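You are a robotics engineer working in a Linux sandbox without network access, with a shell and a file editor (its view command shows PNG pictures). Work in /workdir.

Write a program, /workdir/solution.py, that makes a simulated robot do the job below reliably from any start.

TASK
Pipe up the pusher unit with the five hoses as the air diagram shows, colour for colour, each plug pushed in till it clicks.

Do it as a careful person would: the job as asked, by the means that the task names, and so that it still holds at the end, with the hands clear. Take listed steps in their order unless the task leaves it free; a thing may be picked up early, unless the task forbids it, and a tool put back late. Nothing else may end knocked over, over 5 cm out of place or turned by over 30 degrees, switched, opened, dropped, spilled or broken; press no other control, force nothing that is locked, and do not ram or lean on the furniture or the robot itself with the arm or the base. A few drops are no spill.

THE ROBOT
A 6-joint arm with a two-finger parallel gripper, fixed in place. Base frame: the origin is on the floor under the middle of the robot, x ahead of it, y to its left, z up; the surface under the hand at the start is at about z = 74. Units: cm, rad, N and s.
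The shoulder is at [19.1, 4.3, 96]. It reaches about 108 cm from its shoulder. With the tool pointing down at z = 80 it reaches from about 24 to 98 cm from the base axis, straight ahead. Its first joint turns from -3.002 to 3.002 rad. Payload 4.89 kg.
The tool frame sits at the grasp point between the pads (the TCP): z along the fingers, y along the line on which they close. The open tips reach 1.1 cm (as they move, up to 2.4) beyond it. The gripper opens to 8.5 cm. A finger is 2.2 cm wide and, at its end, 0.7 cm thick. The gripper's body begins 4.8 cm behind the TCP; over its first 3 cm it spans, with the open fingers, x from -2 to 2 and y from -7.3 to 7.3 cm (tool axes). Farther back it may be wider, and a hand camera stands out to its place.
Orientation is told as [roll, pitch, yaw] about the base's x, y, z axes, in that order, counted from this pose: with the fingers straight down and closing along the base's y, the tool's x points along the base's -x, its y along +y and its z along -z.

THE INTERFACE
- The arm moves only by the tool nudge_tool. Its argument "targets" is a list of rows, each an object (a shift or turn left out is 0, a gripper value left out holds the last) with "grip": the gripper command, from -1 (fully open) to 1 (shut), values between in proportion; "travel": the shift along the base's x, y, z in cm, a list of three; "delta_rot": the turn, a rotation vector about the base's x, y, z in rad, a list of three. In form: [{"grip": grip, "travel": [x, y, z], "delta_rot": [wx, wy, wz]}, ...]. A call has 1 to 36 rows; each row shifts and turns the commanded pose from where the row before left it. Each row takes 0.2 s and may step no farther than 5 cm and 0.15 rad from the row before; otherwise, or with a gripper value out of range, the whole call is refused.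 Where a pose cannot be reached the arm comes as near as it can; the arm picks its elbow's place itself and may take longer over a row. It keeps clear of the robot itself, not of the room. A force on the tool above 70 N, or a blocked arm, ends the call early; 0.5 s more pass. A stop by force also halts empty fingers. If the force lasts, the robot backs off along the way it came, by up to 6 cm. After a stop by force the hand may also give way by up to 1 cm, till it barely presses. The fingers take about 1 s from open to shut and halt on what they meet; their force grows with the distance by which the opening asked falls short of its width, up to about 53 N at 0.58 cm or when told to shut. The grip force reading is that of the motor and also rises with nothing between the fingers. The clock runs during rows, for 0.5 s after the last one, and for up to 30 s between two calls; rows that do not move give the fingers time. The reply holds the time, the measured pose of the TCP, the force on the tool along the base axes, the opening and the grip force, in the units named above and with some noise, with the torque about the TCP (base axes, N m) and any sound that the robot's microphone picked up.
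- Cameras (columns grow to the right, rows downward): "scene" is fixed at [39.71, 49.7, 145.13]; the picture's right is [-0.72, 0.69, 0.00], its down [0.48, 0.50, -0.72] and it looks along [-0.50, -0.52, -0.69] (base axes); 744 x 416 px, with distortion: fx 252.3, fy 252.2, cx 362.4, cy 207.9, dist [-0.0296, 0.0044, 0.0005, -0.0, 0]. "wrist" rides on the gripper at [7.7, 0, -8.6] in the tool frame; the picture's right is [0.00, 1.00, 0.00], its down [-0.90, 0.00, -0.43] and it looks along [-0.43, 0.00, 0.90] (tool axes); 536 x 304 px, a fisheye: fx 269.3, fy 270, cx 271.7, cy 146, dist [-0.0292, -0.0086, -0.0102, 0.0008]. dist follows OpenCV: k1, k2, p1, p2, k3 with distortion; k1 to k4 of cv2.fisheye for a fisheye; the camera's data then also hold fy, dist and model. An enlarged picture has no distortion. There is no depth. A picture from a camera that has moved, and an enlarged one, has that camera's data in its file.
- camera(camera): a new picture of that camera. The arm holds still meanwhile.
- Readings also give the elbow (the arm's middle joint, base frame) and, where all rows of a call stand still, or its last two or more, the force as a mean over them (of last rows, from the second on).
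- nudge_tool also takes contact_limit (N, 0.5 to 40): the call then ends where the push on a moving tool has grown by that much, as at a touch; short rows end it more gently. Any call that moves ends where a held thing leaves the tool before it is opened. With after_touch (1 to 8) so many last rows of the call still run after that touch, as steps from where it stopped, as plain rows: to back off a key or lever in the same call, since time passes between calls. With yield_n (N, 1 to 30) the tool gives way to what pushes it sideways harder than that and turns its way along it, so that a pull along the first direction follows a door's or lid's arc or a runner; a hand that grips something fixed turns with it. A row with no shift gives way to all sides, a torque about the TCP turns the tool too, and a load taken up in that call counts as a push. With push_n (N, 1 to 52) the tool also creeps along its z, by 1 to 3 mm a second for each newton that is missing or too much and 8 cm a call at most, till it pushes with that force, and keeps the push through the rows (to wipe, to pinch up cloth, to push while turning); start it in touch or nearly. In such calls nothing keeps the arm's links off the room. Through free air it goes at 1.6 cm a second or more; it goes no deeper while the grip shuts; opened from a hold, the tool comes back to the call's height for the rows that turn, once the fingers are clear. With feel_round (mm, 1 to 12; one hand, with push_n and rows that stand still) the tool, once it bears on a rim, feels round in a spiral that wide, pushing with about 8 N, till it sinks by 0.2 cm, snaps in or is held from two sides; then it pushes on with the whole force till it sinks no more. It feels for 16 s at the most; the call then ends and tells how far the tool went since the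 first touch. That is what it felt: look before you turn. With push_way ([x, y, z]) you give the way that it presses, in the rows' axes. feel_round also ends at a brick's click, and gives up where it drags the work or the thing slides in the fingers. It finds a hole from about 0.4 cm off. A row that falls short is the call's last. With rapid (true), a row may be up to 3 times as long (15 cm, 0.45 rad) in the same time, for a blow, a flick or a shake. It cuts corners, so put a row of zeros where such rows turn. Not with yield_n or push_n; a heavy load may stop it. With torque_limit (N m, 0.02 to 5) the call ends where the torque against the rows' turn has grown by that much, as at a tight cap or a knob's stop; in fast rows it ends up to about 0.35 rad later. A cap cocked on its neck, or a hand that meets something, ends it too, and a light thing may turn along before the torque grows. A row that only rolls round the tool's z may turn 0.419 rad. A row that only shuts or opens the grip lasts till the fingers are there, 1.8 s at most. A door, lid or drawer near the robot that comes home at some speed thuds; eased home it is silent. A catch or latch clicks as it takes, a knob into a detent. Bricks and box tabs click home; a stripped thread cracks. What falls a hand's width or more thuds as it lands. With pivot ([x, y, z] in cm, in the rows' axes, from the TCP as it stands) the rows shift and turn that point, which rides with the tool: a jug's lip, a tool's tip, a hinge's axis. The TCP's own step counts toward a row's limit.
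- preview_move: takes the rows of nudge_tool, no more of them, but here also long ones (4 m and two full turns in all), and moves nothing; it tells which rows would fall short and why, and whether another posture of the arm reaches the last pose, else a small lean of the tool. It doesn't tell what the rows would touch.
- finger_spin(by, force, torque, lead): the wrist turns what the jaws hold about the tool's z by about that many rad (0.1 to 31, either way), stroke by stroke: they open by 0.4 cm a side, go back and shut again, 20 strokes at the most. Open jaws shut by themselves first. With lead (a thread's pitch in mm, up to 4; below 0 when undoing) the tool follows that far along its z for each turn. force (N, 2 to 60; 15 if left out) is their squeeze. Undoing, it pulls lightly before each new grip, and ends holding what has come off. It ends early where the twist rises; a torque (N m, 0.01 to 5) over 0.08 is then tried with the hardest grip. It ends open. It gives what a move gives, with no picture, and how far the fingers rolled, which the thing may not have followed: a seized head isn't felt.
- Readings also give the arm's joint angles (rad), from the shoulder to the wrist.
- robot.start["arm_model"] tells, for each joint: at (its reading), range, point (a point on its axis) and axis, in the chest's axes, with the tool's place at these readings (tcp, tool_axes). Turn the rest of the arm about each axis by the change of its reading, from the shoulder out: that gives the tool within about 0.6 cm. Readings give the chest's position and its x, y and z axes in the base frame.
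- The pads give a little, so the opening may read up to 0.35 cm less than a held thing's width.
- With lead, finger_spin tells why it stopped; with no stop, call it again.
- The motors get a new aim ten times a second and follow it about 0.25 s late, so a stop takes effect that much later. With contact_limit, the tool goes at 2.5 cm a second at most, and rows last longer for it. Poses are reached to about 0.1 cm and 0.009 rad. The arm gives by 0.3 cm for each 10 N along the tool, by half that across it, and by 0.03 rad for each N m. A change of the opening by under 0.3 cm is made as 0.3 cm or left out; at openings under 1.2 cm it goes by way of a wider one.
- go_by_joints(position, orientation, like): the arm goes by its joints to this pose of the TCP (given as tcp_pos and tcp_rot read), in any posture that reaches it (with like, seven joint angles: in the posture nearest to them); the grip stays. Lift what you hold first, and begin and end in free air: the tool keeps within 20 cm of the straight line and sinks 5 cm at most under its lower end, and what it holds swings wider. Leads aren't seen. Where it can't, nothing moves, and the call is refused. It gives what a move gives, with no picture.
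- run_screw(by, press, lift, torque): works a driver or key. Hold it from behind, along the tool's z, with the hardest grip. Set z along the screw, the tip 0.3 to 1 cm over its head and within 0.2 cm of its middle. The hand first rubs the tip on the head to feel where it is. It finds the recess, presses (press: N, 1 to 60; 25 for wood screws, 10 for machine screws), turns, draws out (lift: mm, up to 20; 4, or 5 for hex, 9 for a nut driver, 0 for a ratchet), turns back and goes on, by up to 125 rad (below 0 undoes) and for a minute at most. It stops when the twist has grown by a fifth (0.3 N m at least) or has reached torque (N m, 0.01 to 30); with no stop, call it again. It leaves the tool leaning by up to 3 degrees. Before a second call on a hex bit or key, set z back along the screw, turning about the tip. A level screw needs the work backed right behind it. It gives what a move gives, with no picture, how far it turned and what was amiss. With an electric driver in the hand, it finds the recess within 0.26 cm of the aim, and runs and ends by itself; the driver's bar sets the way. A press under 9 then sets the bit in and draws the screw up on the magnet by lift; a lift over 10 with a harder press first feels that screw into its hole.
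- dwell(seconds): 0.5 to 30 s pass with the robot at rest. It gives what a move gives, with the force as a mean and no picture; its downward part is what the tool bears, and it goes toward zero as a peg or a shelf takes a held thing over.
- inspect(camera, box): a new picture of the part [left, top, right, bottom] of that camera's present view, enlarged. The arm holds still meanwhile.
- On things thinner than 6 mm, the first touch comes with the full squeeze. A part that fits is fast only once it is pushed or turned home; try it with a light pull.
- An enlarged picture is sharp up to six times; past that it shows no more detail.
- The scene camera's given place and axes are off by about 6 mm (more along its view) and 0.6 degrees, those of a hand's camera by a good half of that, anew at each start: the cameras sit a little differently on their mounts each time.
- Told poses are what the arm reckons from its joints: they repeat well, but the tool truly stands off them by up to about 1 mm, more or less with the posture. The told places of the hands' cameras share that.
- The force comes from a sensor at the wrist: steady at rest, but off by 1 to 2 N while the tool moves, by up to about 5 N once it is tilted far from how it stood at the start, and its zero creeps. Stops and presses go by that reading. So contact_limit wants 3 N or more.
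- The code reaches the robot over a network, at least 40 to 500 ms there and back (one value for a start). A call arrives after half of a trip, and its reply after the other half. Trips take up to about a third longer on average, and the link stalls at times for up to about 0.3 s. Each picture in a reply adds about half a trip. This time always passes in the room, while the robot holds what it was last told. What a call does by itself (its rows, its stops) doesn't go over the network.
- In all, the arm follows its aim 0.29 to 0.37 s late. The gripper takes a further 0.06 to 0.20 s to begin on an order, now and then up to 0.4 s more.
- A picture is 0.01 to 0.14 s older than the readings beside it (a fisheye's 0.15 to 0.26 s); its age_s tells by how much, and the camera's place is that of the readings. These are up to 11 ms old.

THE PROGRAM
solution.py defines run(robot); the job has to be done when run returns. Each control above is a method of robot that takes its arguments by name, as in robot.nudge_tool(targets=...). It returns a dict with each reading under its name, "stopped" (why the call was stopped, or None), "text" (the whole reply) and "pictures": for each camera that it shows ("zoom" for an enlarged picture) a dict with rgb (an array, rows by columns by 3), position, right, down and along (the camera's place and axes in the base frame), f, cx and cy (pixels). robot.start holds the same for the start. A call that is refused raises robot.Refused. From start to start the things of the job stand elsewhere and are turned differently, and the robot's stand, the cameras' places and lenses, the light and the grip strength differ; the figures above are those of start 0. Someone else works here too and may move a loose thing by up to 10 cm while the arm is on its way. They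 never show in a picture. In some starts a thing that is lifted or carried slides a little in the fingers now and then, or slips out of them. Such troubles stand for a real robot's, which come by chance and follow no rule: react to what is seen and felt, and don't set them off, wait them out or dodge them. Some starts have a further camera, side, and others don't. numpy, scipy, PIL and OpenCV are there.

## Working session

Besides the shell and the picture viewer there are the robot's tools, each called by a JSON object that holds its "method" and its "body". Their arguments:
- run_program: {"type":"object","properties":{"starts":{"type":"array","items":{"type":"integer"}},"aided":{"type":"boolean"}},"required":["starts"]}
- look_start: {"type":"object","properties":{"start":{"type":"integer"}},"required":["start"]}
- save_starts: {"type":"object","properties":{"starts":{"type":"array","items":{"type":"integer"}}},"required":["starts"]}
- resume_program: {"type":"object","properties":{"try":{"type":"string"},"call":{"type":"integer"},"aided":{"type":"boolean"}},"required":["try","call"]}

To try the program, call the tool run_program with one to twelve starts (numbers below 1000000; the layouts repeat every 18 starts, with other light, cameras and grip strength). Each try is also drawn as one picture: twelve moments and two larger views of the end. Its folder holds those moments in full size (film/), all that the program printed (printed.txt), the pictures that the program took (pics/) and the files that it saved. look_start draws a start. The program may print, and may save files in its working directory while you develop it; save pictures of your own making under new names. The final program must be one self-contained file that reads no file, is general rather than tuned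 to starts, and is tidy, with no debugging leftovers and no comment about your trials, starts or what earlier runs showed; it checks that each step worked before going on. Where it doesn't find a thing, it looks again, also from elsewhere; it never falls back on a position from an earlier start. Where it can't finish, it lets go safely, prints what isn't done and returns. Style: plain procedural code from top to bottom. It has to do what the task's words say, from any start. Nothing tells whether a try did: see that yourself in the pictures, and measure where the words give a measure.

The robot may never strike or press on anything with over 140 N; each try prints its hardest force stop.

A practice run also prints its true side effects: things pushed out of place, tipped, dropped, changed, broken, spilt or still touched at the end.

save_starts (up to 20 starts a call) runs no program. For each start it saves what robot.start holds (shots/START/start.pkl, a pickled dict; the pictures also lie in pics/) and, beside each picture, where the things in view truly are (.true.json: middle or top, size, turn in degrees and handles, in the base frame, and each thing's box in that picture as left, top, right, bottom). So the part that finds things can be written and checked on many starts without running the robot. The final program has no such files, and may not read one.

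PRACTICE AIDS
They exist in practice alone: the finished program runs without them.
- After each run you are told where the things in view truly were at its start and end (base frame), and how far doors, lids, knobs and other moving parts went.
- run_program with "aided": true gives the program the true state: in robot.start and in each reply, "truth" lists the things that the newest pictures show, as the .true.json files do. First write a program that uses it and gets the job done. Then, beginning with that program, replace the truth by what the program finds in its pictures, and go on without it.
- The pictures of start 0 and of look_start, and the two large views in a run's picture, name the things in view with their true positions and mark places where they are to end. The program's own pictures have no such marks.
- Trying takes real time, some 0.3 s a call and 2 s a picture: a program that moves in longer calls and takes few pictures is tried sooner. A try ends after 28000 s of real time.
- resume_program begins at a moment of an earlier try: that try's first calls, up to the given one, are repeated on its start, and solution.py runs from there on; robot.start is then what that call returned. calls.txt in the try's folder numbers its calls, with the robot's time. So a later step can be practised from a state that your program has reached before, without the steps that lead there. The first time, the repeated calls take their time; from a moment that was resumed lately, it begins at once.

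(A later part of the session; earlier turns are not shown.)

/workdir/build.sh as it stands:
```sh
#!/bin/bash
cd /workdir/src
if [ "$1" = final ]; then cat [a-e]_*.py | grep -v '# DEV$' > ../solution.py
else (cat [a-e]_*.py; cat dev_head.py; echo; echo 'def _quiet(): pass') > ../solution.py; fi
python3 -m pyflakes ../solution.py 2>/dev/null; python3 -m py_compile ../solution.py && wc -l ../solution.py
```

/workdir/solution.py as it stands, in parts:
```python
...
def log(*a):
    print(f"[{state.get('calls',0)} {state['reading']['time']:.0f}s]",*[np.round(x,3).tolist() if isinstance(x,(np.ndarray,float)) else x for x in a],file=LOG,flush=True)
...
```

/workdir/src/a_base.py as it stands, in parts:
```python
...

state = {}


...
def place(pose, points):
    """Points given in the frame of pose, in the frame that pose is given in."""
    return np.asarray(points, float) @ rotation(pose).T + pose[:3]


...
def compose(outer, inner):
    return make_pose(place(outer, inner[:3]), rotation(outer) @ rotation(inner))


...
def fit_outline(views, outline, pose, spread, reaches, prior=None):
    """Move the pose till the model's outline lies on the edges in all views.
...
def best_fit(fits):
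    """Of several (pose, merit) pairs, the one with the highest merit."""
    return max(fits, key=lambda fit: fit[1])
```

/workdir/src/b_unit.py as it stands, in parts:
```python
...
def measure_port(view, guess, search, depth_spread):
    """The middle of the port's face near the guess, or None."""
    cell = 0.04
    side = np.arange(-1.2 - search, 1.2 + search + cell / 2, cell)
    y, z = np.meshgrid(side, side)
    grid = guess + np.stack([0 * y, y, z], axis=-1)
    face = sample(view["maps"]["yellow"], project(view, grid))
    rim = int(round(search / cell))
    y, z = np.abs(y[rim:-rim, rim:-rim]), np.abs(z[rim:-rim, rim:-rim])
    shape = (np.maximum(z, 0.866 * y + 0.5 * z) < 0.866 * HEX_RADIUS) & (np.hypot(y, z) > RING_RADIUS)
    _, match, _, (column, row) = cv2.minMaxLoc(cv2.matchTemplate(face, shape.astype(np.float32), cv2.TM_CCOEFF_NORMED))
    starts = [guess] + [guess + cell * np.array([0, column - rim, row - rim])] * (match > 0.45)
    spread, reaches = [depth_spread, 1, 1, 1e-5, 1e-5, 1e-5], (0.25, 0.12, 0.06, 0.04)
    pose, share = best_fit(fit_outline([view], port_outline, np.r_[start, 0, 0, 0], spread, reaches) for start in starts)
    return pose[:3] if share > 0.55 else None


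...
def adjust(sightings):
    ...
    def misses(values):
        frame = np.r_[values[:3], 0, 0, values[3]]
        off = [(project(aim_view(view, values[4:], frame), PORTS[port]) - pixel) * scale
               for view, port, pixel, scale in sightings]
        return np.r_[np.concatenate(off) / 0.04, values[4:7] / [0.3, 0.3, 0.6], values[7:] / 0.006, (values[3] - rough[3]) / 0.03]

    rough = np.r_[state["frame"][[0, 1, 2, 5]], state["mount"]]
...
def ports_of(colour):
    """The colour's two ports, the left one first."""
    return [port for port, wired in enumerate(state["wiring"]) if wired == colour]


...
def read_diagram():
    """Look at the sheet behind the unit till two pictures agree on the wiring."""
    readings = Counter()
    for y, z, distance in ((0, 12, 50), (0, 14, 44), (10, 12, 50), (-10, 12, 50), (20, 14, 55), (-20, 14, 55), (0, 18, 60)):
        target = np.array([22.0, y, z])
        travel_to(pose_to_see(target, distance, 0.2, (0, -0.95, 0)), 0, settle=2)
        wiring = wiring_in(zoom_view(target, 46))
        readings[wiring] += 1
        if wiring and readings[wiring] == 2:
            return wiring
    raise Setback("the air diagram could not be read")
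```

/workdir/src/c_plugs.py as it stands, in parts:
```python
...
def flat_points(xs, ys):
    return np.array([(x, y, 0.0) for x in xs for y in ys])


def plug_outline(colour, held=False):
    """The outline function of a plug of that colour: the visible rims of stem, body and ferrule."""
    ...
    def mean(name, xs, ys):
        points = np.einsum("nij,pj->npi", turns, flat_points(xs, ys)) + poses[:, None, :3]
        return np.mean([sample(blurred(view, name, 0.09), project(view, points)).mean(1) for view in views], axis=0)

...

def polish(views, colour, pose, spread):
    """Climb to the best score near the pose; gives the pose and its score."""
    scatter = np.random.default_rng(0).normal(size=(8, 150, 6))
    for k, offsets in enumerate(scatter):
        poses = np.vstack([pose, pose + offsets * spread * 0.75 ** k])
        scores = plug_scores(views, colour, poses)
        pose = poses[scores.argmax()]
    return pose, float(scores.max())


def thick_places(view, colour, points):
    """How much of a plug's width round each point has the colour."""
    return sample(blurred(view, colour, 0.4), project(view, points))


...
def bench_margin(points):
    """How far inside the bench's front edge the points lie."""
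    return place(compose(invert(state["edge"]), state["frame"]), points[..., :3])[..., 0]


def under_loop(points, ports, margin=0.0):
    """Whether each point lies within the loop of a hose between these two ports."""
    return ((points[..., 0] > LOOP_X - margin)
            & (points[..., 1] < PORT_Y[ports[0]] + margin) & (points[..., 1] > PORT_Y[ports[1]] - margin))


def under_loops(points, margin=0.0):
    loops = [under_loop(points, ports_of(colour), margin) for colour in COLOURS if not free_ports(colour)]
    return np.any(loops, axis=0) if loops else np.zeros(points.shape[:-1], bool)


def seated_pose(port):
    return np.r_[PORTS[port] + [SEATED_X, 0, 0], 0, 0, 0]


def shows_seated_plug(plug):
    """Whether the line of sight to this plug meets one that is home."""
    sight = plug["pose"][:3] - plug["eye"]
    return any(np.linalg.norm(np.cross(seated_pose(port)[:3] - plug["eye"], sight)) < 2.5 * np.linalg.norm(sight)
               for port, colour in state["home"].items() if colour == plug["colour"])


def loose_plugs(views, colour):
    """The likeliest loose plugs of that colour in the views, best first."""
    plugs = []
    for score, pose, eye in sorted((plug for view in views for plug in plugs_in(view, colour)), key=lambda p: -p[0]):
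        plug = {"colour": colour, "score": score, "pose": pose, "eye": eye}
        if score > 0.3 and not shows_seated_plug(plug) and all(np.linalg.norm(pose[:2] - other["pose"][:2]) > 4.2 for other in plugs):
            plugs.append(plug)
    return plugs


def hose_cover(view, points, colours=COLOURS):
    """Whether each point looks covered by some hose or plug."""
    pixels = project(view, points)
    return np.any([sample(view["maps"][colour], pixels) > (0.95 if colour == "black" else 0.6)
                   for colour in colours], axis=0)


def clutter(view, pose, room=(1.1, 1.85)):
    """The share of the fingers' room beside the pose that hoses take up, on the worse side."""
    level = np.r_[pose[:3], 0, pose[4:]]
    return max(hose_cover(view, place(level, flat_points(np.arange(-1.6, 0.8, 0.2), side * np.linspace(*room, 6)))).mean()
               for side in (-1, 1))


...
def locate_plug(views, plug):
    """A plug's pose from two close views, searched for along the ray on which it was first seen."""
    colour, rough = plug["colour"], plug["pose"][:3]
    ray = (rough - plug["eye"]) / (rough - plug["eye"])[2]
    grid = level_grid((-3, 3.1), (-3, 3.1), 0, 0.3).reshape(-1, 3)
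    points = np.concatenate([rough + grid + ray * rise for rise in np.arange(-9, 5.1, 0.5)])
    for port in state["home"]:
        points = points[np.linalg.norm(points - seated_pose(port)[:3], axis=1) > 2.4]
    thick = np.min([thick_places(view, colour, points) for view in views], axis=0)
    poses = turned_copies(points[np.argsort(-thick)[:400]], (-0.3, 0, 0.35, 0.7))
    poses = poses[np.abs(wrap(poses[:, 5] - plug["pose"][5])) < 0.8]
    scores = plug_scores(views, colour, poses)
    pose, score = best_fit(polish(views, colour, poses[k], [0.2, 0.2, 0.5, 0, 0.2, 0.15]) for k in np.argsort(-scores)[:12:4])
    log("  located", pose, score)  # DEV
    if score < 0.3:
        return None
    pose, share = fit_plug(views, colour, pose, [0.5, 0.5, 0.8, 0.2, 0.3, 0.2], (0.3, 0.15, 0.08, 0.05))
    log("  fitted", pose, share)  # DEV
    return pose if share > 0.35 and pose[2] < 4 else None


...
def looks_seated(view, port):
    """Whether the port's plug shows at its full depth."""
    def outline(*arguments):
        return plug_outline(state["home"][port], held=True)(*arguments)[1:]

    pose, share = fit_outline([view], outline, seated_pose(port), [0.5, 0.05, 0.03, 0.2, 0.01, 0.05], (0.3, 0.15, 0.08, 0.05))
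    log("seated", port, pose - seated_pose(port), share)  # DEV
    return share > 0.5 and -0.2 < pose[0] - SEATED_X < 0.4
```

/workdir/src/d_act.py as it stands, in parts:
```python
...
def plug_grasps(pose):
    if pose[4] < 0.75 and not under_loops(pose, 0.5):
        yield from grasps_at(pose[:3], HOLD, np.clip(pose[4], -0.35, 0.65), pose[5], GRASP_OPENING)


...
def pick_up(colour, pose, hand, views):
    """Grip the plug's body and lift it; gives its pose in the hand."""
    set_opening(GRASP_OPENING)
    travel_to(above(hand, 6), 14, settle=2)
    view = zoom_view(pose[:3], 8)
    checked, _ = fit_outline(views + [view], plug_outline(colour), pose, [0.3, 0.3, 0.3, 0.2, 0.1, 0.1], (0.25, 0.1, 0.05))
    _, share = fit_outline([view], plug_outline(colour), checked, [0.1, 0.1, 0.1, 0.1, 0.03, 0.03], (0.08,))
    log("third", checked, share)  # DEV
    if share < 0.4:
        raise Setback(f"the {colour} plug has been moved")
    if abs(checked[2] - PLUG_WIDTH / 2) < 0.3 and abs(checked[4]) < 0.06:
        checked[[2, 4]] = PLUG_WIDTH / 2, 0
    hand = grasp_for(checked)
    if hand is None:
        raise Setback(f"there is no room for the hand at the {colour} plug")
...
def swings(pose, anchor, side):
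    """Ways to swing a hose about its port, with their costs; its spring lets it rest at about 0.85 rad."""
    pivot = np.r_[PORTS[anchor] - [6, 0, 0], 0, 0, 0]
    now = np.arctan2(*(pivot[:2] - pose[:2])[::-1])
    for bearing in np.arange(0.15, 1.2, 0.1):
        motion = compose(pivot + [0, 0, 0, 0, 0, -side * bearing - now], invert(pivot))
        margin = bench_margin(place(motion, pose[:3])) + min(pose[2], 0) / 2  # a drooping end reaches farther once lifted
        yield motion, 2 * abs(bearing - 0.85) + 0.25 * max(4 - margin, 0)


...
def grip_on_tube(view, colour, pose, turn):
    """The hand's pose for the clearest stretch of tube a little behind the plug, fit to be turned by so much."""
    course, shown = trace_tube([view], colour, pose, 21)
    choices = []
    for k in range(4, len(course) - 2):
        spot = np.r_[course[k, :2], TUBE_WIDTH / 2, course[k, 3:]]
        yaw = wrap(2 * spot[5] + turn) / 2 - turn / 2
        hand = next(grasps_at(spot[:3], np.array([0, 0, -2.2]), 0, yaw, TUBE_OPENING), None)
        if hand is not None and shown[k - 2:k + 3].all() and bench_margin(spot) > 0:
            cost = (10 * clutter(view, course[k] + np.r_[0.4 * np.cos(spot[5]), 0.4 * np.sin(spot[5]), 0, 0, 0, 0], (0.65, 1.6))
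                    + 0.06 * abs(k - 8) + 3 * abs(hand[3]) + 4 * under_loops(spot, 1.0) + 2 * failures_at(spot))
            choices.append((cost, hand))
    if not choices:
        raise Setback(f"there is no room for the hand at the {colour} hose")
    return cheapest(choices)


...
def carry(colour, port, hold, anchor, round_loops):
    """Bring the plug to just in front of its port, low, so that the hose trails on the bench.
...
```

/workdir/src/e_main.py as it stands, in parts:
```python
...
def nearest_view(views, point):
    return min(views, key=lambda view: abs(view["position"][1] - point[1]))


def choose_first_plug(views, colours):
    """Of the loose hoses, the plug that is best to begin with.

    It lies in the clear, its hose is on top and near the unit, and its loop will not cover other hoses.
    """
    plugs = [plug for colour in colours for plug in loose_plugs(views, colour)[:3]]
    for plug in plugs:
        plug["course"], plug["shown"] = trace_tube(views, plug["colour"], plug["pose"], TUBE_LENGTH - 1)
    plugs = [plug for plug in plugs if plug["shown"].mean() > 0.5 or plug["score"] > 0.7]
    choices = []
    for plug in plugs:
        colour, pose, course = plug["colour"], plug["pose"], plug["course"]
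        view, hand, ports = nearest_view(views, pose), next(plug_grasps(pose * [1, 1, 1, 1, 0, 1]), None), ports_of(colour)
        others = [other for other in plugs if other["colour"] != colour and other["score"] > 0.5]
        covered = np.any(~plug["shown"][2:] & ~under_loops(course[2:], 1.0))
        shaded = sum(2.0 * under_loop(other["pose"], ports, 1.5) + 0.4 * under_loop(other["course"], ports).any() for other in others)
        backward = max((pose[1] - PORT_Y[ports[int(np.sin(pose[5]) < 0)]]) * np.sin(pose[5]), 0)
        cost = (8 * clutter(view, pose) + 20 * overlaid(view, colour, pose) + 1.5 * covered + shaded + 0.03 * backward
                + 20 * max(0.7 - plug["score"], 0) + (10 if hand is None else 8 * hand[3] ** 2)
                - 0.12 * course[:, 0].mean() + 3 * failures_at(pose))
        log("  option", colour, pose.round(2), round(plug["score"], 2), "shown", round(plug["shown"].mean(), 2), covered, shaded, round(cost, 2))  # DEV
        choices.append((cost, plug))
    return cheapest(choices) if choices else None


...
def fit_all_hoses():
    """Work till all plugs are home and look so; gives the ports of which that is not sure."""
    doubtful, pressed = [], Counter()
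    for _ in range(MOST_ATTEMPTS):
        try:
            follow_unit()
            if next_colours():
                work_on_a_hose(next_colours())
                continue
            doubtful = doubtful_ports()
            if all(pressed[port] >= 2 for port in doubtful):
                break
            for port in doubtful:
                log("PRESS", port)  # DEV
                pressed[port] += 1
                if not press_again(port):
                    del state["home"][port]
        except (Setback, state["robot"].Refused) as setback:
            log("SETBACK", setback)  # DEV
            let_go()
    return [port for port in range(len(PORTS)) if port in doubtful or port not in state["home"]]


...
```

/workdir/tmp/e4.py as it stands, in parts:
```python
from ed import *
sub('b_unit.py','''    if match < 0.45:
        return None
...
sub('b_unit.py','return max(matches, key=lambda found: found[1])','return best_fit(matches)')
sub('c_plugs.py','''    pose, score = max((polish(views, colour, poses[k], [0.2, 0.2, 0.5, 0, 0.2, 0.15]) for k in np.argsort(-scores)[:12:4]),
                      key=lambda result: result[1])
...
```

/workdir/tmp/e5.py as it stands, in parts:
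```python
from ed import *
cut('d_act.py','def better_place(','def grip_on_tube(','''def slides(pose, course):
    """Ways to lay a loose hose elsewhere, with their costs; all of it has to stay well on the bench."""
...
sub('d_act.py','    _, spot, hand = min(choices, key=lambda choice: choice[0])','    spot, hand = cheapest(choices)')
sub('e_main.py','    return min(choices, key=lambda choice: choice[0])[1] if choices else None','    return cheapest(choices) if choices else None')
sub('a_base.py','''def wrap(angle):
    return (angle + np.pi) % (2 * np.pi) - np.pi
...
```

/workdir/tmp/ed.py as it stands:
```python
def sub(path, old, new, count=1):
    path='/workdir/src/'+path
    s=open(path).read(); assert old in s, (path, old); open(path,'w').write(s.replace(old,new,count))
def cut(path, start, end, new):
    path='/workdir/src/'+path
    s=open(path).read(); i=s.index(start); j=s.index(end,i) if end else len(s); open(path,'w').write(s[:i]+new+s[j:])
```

View /workdir/tmp/s.png

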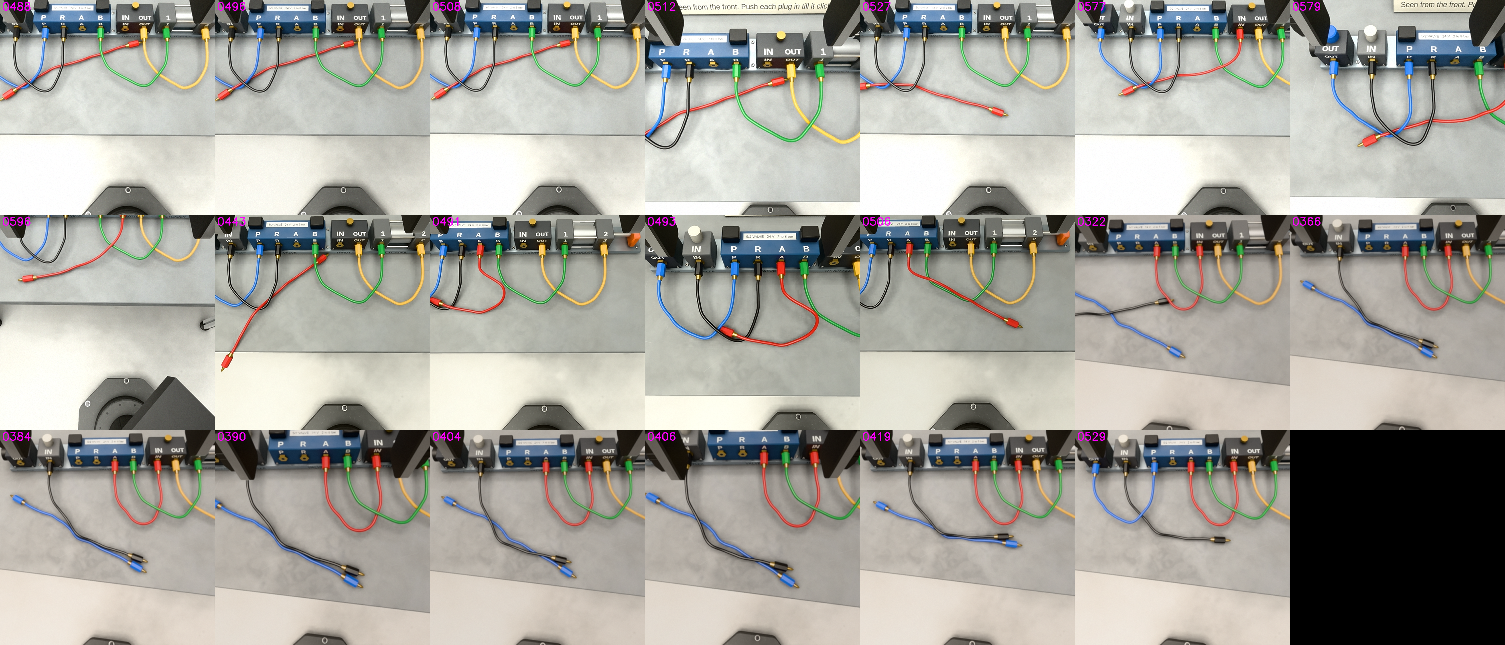

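```bash
cd /workdir && ./build.sh final && python3 - <<'EOF'
import ast,re,collections
src=open('/workdir/solution.py').read(); t=ast.parse(src)
names=collections.Counter(n.id for n in ast.walk(t) if isinstance(n,ast.Name) and isinstance(n.ctx,ast.Load))
top=[n.name for n in t.body if isinstance(n,(ast.FunctionDef,ast.ClassDef))]+[x.id for n in t.body if isinstance(n,ast.Assign) for x in ast.walk(n.targets[0]) if isinstance(x,ast.Name)]
print('unused top:',[n for n in top if not names[n]])
for f in ast.walk(t):
    if isinstance(f,ast.FunctionDef):
        st={n.id for n in ast.walk(f) if isinstance(n,ast.Name) and isinstance(n.ctx,ast.Store)}|{a.arg for a in f.args.args}
        ld={n.id for n in ast.walk(f) if isinstance(n,ast.Name) and isinstance(n.ctx,ast.Load)}
        if st-ld-{'_'}: print('unused in',f.name,st-ld-{'_'})
        if st&set(top): print('shadows in',f.name,st&set(top))
for i,l in enumerate(src.splitlines(),1):
    if len(l)>120: print(i,len(l),l.strip()[:60])
print(re.findall(r'log\(.{10}|DEV|truth|open\(',src))
EOF
sed -n '/^def nearest_view/,$p' solution.py | sed -n '/^def fit_plug_or/,$p'
```

```text
1342 ../solution.py
unused top: ['run']
365 121 pose, share = best_fit(fit_outline([view], port_outline, np.
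425 130 return np.r_[np.concatenate(off) / 0.04, values[4:7] / [0.3,
525 124 for y, z, distance in ((0, 12, 50), (0, 14, 44), (10, 12, 50
604 121 body = 0.7 * np.min(sides, axis=0) + 0.3 * mean(colour, (-1.
605 134 stem = mean("yellow", (1.5, 1.8, 2.05), (0,)) - mean("yellow
609 142 thick = np.clip((np.mean([thick_places(view, colour, poses[:
611 122 return possible * thick * np.maximum(body, 0) * np.sqrt(np.m
711 134 if score > 0.3 and not shows_seated_plug(plug) and all(np.li
726 122 return max(hose_cover(view, place(level, flat_points(np.aran
771 126 pose, score = best_fit(polish(views, colour, poses[k], [0.2,
824 126 pose, share = fit_outline([view], outline, seated_pose(port)
955 123 checked, _ = fit_outline(views + [view], plug_outline(colour
1017 122 margin = bench_margin(place(motion, pose[:3])) + min(pose[2]
1043 128 cost = (10 * clutter(view, course[k] + np.r_[0.4 * np.cos(sp
1200 123 view, hand, ports = nearest_view(views, pose), next(plug_gra
1203 134 shaded = sum(2.0 * under_loop(other["pose"], ports, 1.5) + 0
['log(view["rgb"']
def fit_plug_or_shift_hose(plug, port, side):
    """Fit the plug; where it cannot be gripped, or gripping it has failed, shift its hose instead."""
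    colour, pose = plug["colour"], plug["pose"]
    anchor = next((other for other in ports_of(colour) if other in state["home"]), None)
    tries, hand = failures_at(pose), None
    state["failed"].append(pose[:2])
    if plug["score"] > 0 and not under_loops(pose) and tries % 3 < 2:
        pose, views = look_closely(plug)
        pose[5] = side * np.pi / 2 + wrap(pose[5] - side * np.pi / 2)
        crowded = min(clutter(view, pose) for view in views) > 0.05
        if min(overlaid(view, colour, pose) for view in views) < 0.1 and not (crowded and tries % 3):
            hand = grasp_for(pose)
    if hand is not None:
        hold = pick_up(colour, pose, hand, views)
        carry(colour, port, hold, anchor, under_loops(plug["course"][0 if anchor is None else 34:], 1.0).any())
        plug_in(colour, port, hold)
        state["failed"].pop()
    elif anchor is not None:
        shift_hose(colour, pose, swings(pose, anchor, side))
    elif tries:
        shift_hose(colour, pose, slides(pose, plug["course"]))


def next_colours():
    """The hoses to go on with: a begun one first, but one that gives trouble waits for the others."""
    ranks = {colour: (state["troubles"][colour] // 4, len(free_ports(colour))) for colour in COLOURS
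             if free_ports(colour) and state["troubles"][colour] < MOST_TROUBLES}
    return [colour for colour in ranks if ranks[colour] == min(ranks.values())]


def work_on_a_hose(colours):
    """Try to get one more plug of these hoses home, and count it against them if that does not work."""
    begun, fitted = len(free_ports(colours[0])) == 1, len(state["home"])
    try:
        plug, port, side = find_free_end(colours[0]) if begun else find_first_plug(colours)
        colours = [plug["colour"]]
        fit_plug_or_shift_hose(plug, port, side)
    finally:
        if len(state["home"]) == fitted:
            state["troubles"].update(colours[:1] if begun else colours)


def doubtful_ports():
    """Look at every fitted plug; gives the ports whose plug does not show at its full depth."""
    doubtful = []
    for ports in ((0, 1), (2, 3, 4), (5, 6), (7, 8), (9,)):
        target = PORTS[list(ports)].mean(0) - [1.5, 0, 0]
        travel_to(pose_to_see(target, 27, 0.25), 14, settle=2, opening=FULL_OPENING)
        view = zoom_view(target, 13)
        doubtful += [port for port in ports if port in state["home"] and not looks_seated(view, port)]
    return doubtful


def fit_all_hoses():
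    """Work till all plugs are home and look so; gives the ports of which that is not sure."""
    doubtful, pressed = [], Counter()
    for _ in range(MOST_ATTEMPTS):
        try:
            follow_unit()
            if next_colours():
                work_on_a_hose(next_colours())
                continue
            doubtful = doubtful_ports()
            if all(pressed[port] >= 2 for port in doubtful):
                break
            for port in doubtful:
                pressed[port] += 1
                if not press_again(port):
                    del state["home"][port]
        except (Setback, state["robot"].Refused) as setback:
            let_go()
    return [port for port in range(len(PORTS)) if port in doubtful or port not in state["home"]]


def run(robot):
    state.update(robot=robot, reading=robot.start, frame=np.zeros(6), mount=np.zeros(6), edge=None,
                 heard="", home={}, failed=[], troubles=Counter(), way_back=[])
    lens, to_hand = make_view(robot.start["pictures"]["wrist"], 40), invert(hand_pose())
    state["lens"] = dict(lens, position=place(to_hand, lens["position"]), axes=rotation(to_hand) @ lens["axes"])
    try:
        search_unit()
        state["portrait"] = view_of_unit()
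        state["wiring"] = read_diagram()
    except (Setback, robot.Refused) as setback:
        print("Not done, no hose is fitted:", setback)
        return
    missing = [f"{state['wiring'][port]} at {PORT_NAMES[port]}" for port in fit_all_hoses()]
    let_go()
    print("Not plugged in, or not seen to be: " + ", ".join(missing) if missing else "All five hoses are plugged in.")
```

```bash
cd /workdir/tmp && cat > e6.py <<'EOF'
from ed import *
sub('b_unit.py','''    starts = [guess] + [guess + cell * np.array([0, column - rim, row - rim])] * (match > 0.45)
    spread, reaches = [depth_spread, 1, 1, 1e-5, 1e-5, 1e-5], (0.25, 0.12, 0.06, 0.04)
    pose, share = best_fit(fit_outline([view], port_outline, np.r_[start, 0, 0, 0], spread, reaches) for start in starts)
''','''    starts = [np.r_[guess, 0, 0, 0]]
    if match > 0.45:
        starts.append(starts[0] + cell * np.array([0, column - rim, row - rim, 0, 0, 0]))
    spread, reaches = [depth_spread, 1, 1, 1e-5, 1e-5, 1e-5], (0.25, 0.12, 0.06, 0.04)
    pose, share = best_fit(fit_outline([view], port_outline, start, spread, reaches) for start in starts)
''')
sub('b_unit.py','''values[7:] / 0.006, (values[3] - rough[3]) / 0.03]''','''values[7:] / 0.006,
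                     (values[3] - rough[3]) / 0.03]''')
sub('b_unit.py','''(-10, 12, 50), (20, 14, 55),''','''(-10, 12, 50),
                           (20, 14, 55),''')
cut('c_plugs.py','    body = 0.7 * np.min(sides','def polish(','''    middle = mean(colour, (-1.25, 0.75), (-0.5, 0, 0.5))
    body = np.maximum(0.7 * np.min(sides, axis=0) + 0.3 * middle - 0.4 * np.sum(beside, axis=0), 0)
    stem = (mean("yellow", (1.5, 1.8, 2.05), (0,)) - mean("yellow", (1.7, 2.1), (-0.65, 0.65))
            - 0.5 * mean("yellow", (2.8, 3.2), (0,)))
    ferrule = mean("yellow", (-1.85, -2.1), (-0.15, 0.15)) - mean("yellow", (-2.1,), (-0.85, 0.85))
    tube = mean(colour, (-2.8, -3.3), (0,)) - mean(colour, (2.8, 3.3), (0,))
    ends = 0.35 * np.maximum(stem, 0) + 0.35 * np.maximum(ferrule, 0)
    filled = np.mean([thick_places(view, colour, poses[:, :3] - 0.25 * turns[:, :, 0]) for view in views], axis=0)
    thick = np.clip((filled - 0.5) / 0.3, 0, 1)
    possible = (poses[:, 4] > -0.45) & (poses[:, 4] < np.where(bench_margin(poses) < 3, 1.25, 0.4))
    return possible * thick * body * np.sqrt(np.maximum(ends + 0.3 * tube, 0)) * np.minimum(ends / 0.18, 1)


''')
sub('c_plugs.py','''        if score > 0.3 and not shows_seated_plug(plug) and all(np.linalg.norm(pose[:2] - other["pose"][:2]) > 4.2 for other in plugs):
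''','''        apart = all(np.linalg.norm(pose[:2] - other["pose"][:2]) > 4.2 for other in plugs)
        if score > 0.3 and apart and not shows_seated_plug(plug):
''')
sub('c_plugs.py','''    return max(hose_cover(view, place(level, flat_points(np.arange(-1.6, 0.8, 0.2), side * np.linspace(*room, 6)))).mean()
               for side in (-1, 1))
''','''    strips = [flat_points(np.arange(-1.6, 0.8, 0.2), side * np.linspace(*room, 6)) for side in (-1, 1)]
    return max(hose_cover(view, place(level, strip)).mean() for strip in strips)
''')
sub('c_plugs.py','''[0.2, 0.2, 0.5, 0, 0.2, 0.15]) for k in np.argsort(-scores)[:12:4])''','''[0.2, 0.2, 0.5, 0, 0.2, 0.15])
                           for k in np.argsort(-scores)[:12:4])''')
sub('c_plugs.py','''    pose, share = fit_outline([view], outline, seated_pose(port), [0.5, 0.05, 0.03, 0.2, 0.01, 0.05], (0.3, 0.15, 0.08, 0.05))
''','''    spread, reaches = [0.5, 0.05, 0.03, 0.2, 0.01, 0.05], (0.3, 0.15, 0.08, 0.05)
    pose, share = fit_outline([view], outline, seated_pose(port), spread, reaches)
''')
sub('d_act.py','''    checked, _ = fit_outline(views + [view], plug_outline(colour), pose, [0.3, 0.3, 0.3, 0.2, 0.1, 0.1], (0.25, 0.1, 0.05))
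    _, share = fit_outline([view], plug_outline(colour), checked,''','''    outline = plug_outline(colour)
    checked, _ = fit_outline(views + [view], outline, pose, [0.3, 0.3, 0.3, 0.2, 0.1, 0.1], (0.25, 0.1, 0.05))
    _, share = fit_outline([view], outline, checked,''')
sub('d_act.py','''        margin = bench_margin(place(motion, pose[:3])) + min(pose[2], 0) / 2  # a drooping end reaches farther once lifted
''','''        margin = bench_margin(place(motion, pose[:3])) + min(pose[2], 0) / 2  # a drooping end comes up longer
''')
sub('d_act.py','''            cost = (10 * clutter(view, course[k] + np.r_[0.4 * np.cos(spot[5]), 0.4 * np.sin(spot[5]), 0, 0, 0, 0], (0.65, 1.6))
''','''            cost = (10 * clutter(view, compose(course[k], np.r_[0.4, 0, 0, 0, 0, 0]), (0.65, 1.6))
''')
sub('e_main.py','''        view, hand, ports = nearest_view(views, pose), next(plug_grasps(pose * [1, 1, 1, 1, 0, 1]), None), ports_of(colour)
''','''        view, ports = nearest_view(views, pose), ports_of(colour)
        hand = next(plug_grasps(pose * [1, 1, 1, 1, 0, 1]), None)
''')
sub('e_main.py',''' + 0.4 * under_loop(other["course"], ports).any() for other in others)''',''' + 0.4 * under_loop(other["course"], ports).any()
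                     for other in others)''')
sub('e_main.py','''            log("SETBACK", setback)  # DEV
''','''            log("SETBACK", setback)  # DEV
            print("Looking again:", setback)
''')
sub('e_main.py','''        carry(colour, port, hold, anchor, under_loops(plug["course"][0 if anchor is None else 34:], 1.0).any())
''','''        loose_part = plug["course"] if anchor is None else plug["course"][len(plug["course"]) // 2:]
        carry(colour, port, hold, anchor, under_loops(loose_part, 1.0).any())
''')
sub('a_base.py','''state = {}
''','''# What is known so far: the last reading, the unit's frame and first picture, the camera's correction, the bench's
# edge, the wiring, the plugs that are home, where and how often things went wrong, and the way a held plug came.
state = {}
''')
EOF
python3 e6.py && cd .. && ./build.sh final && awk 'length>120' solution.py | wc -l && ./build.sh
```

```text
1359 ../solution.py
0
1409 ../solution.py
```

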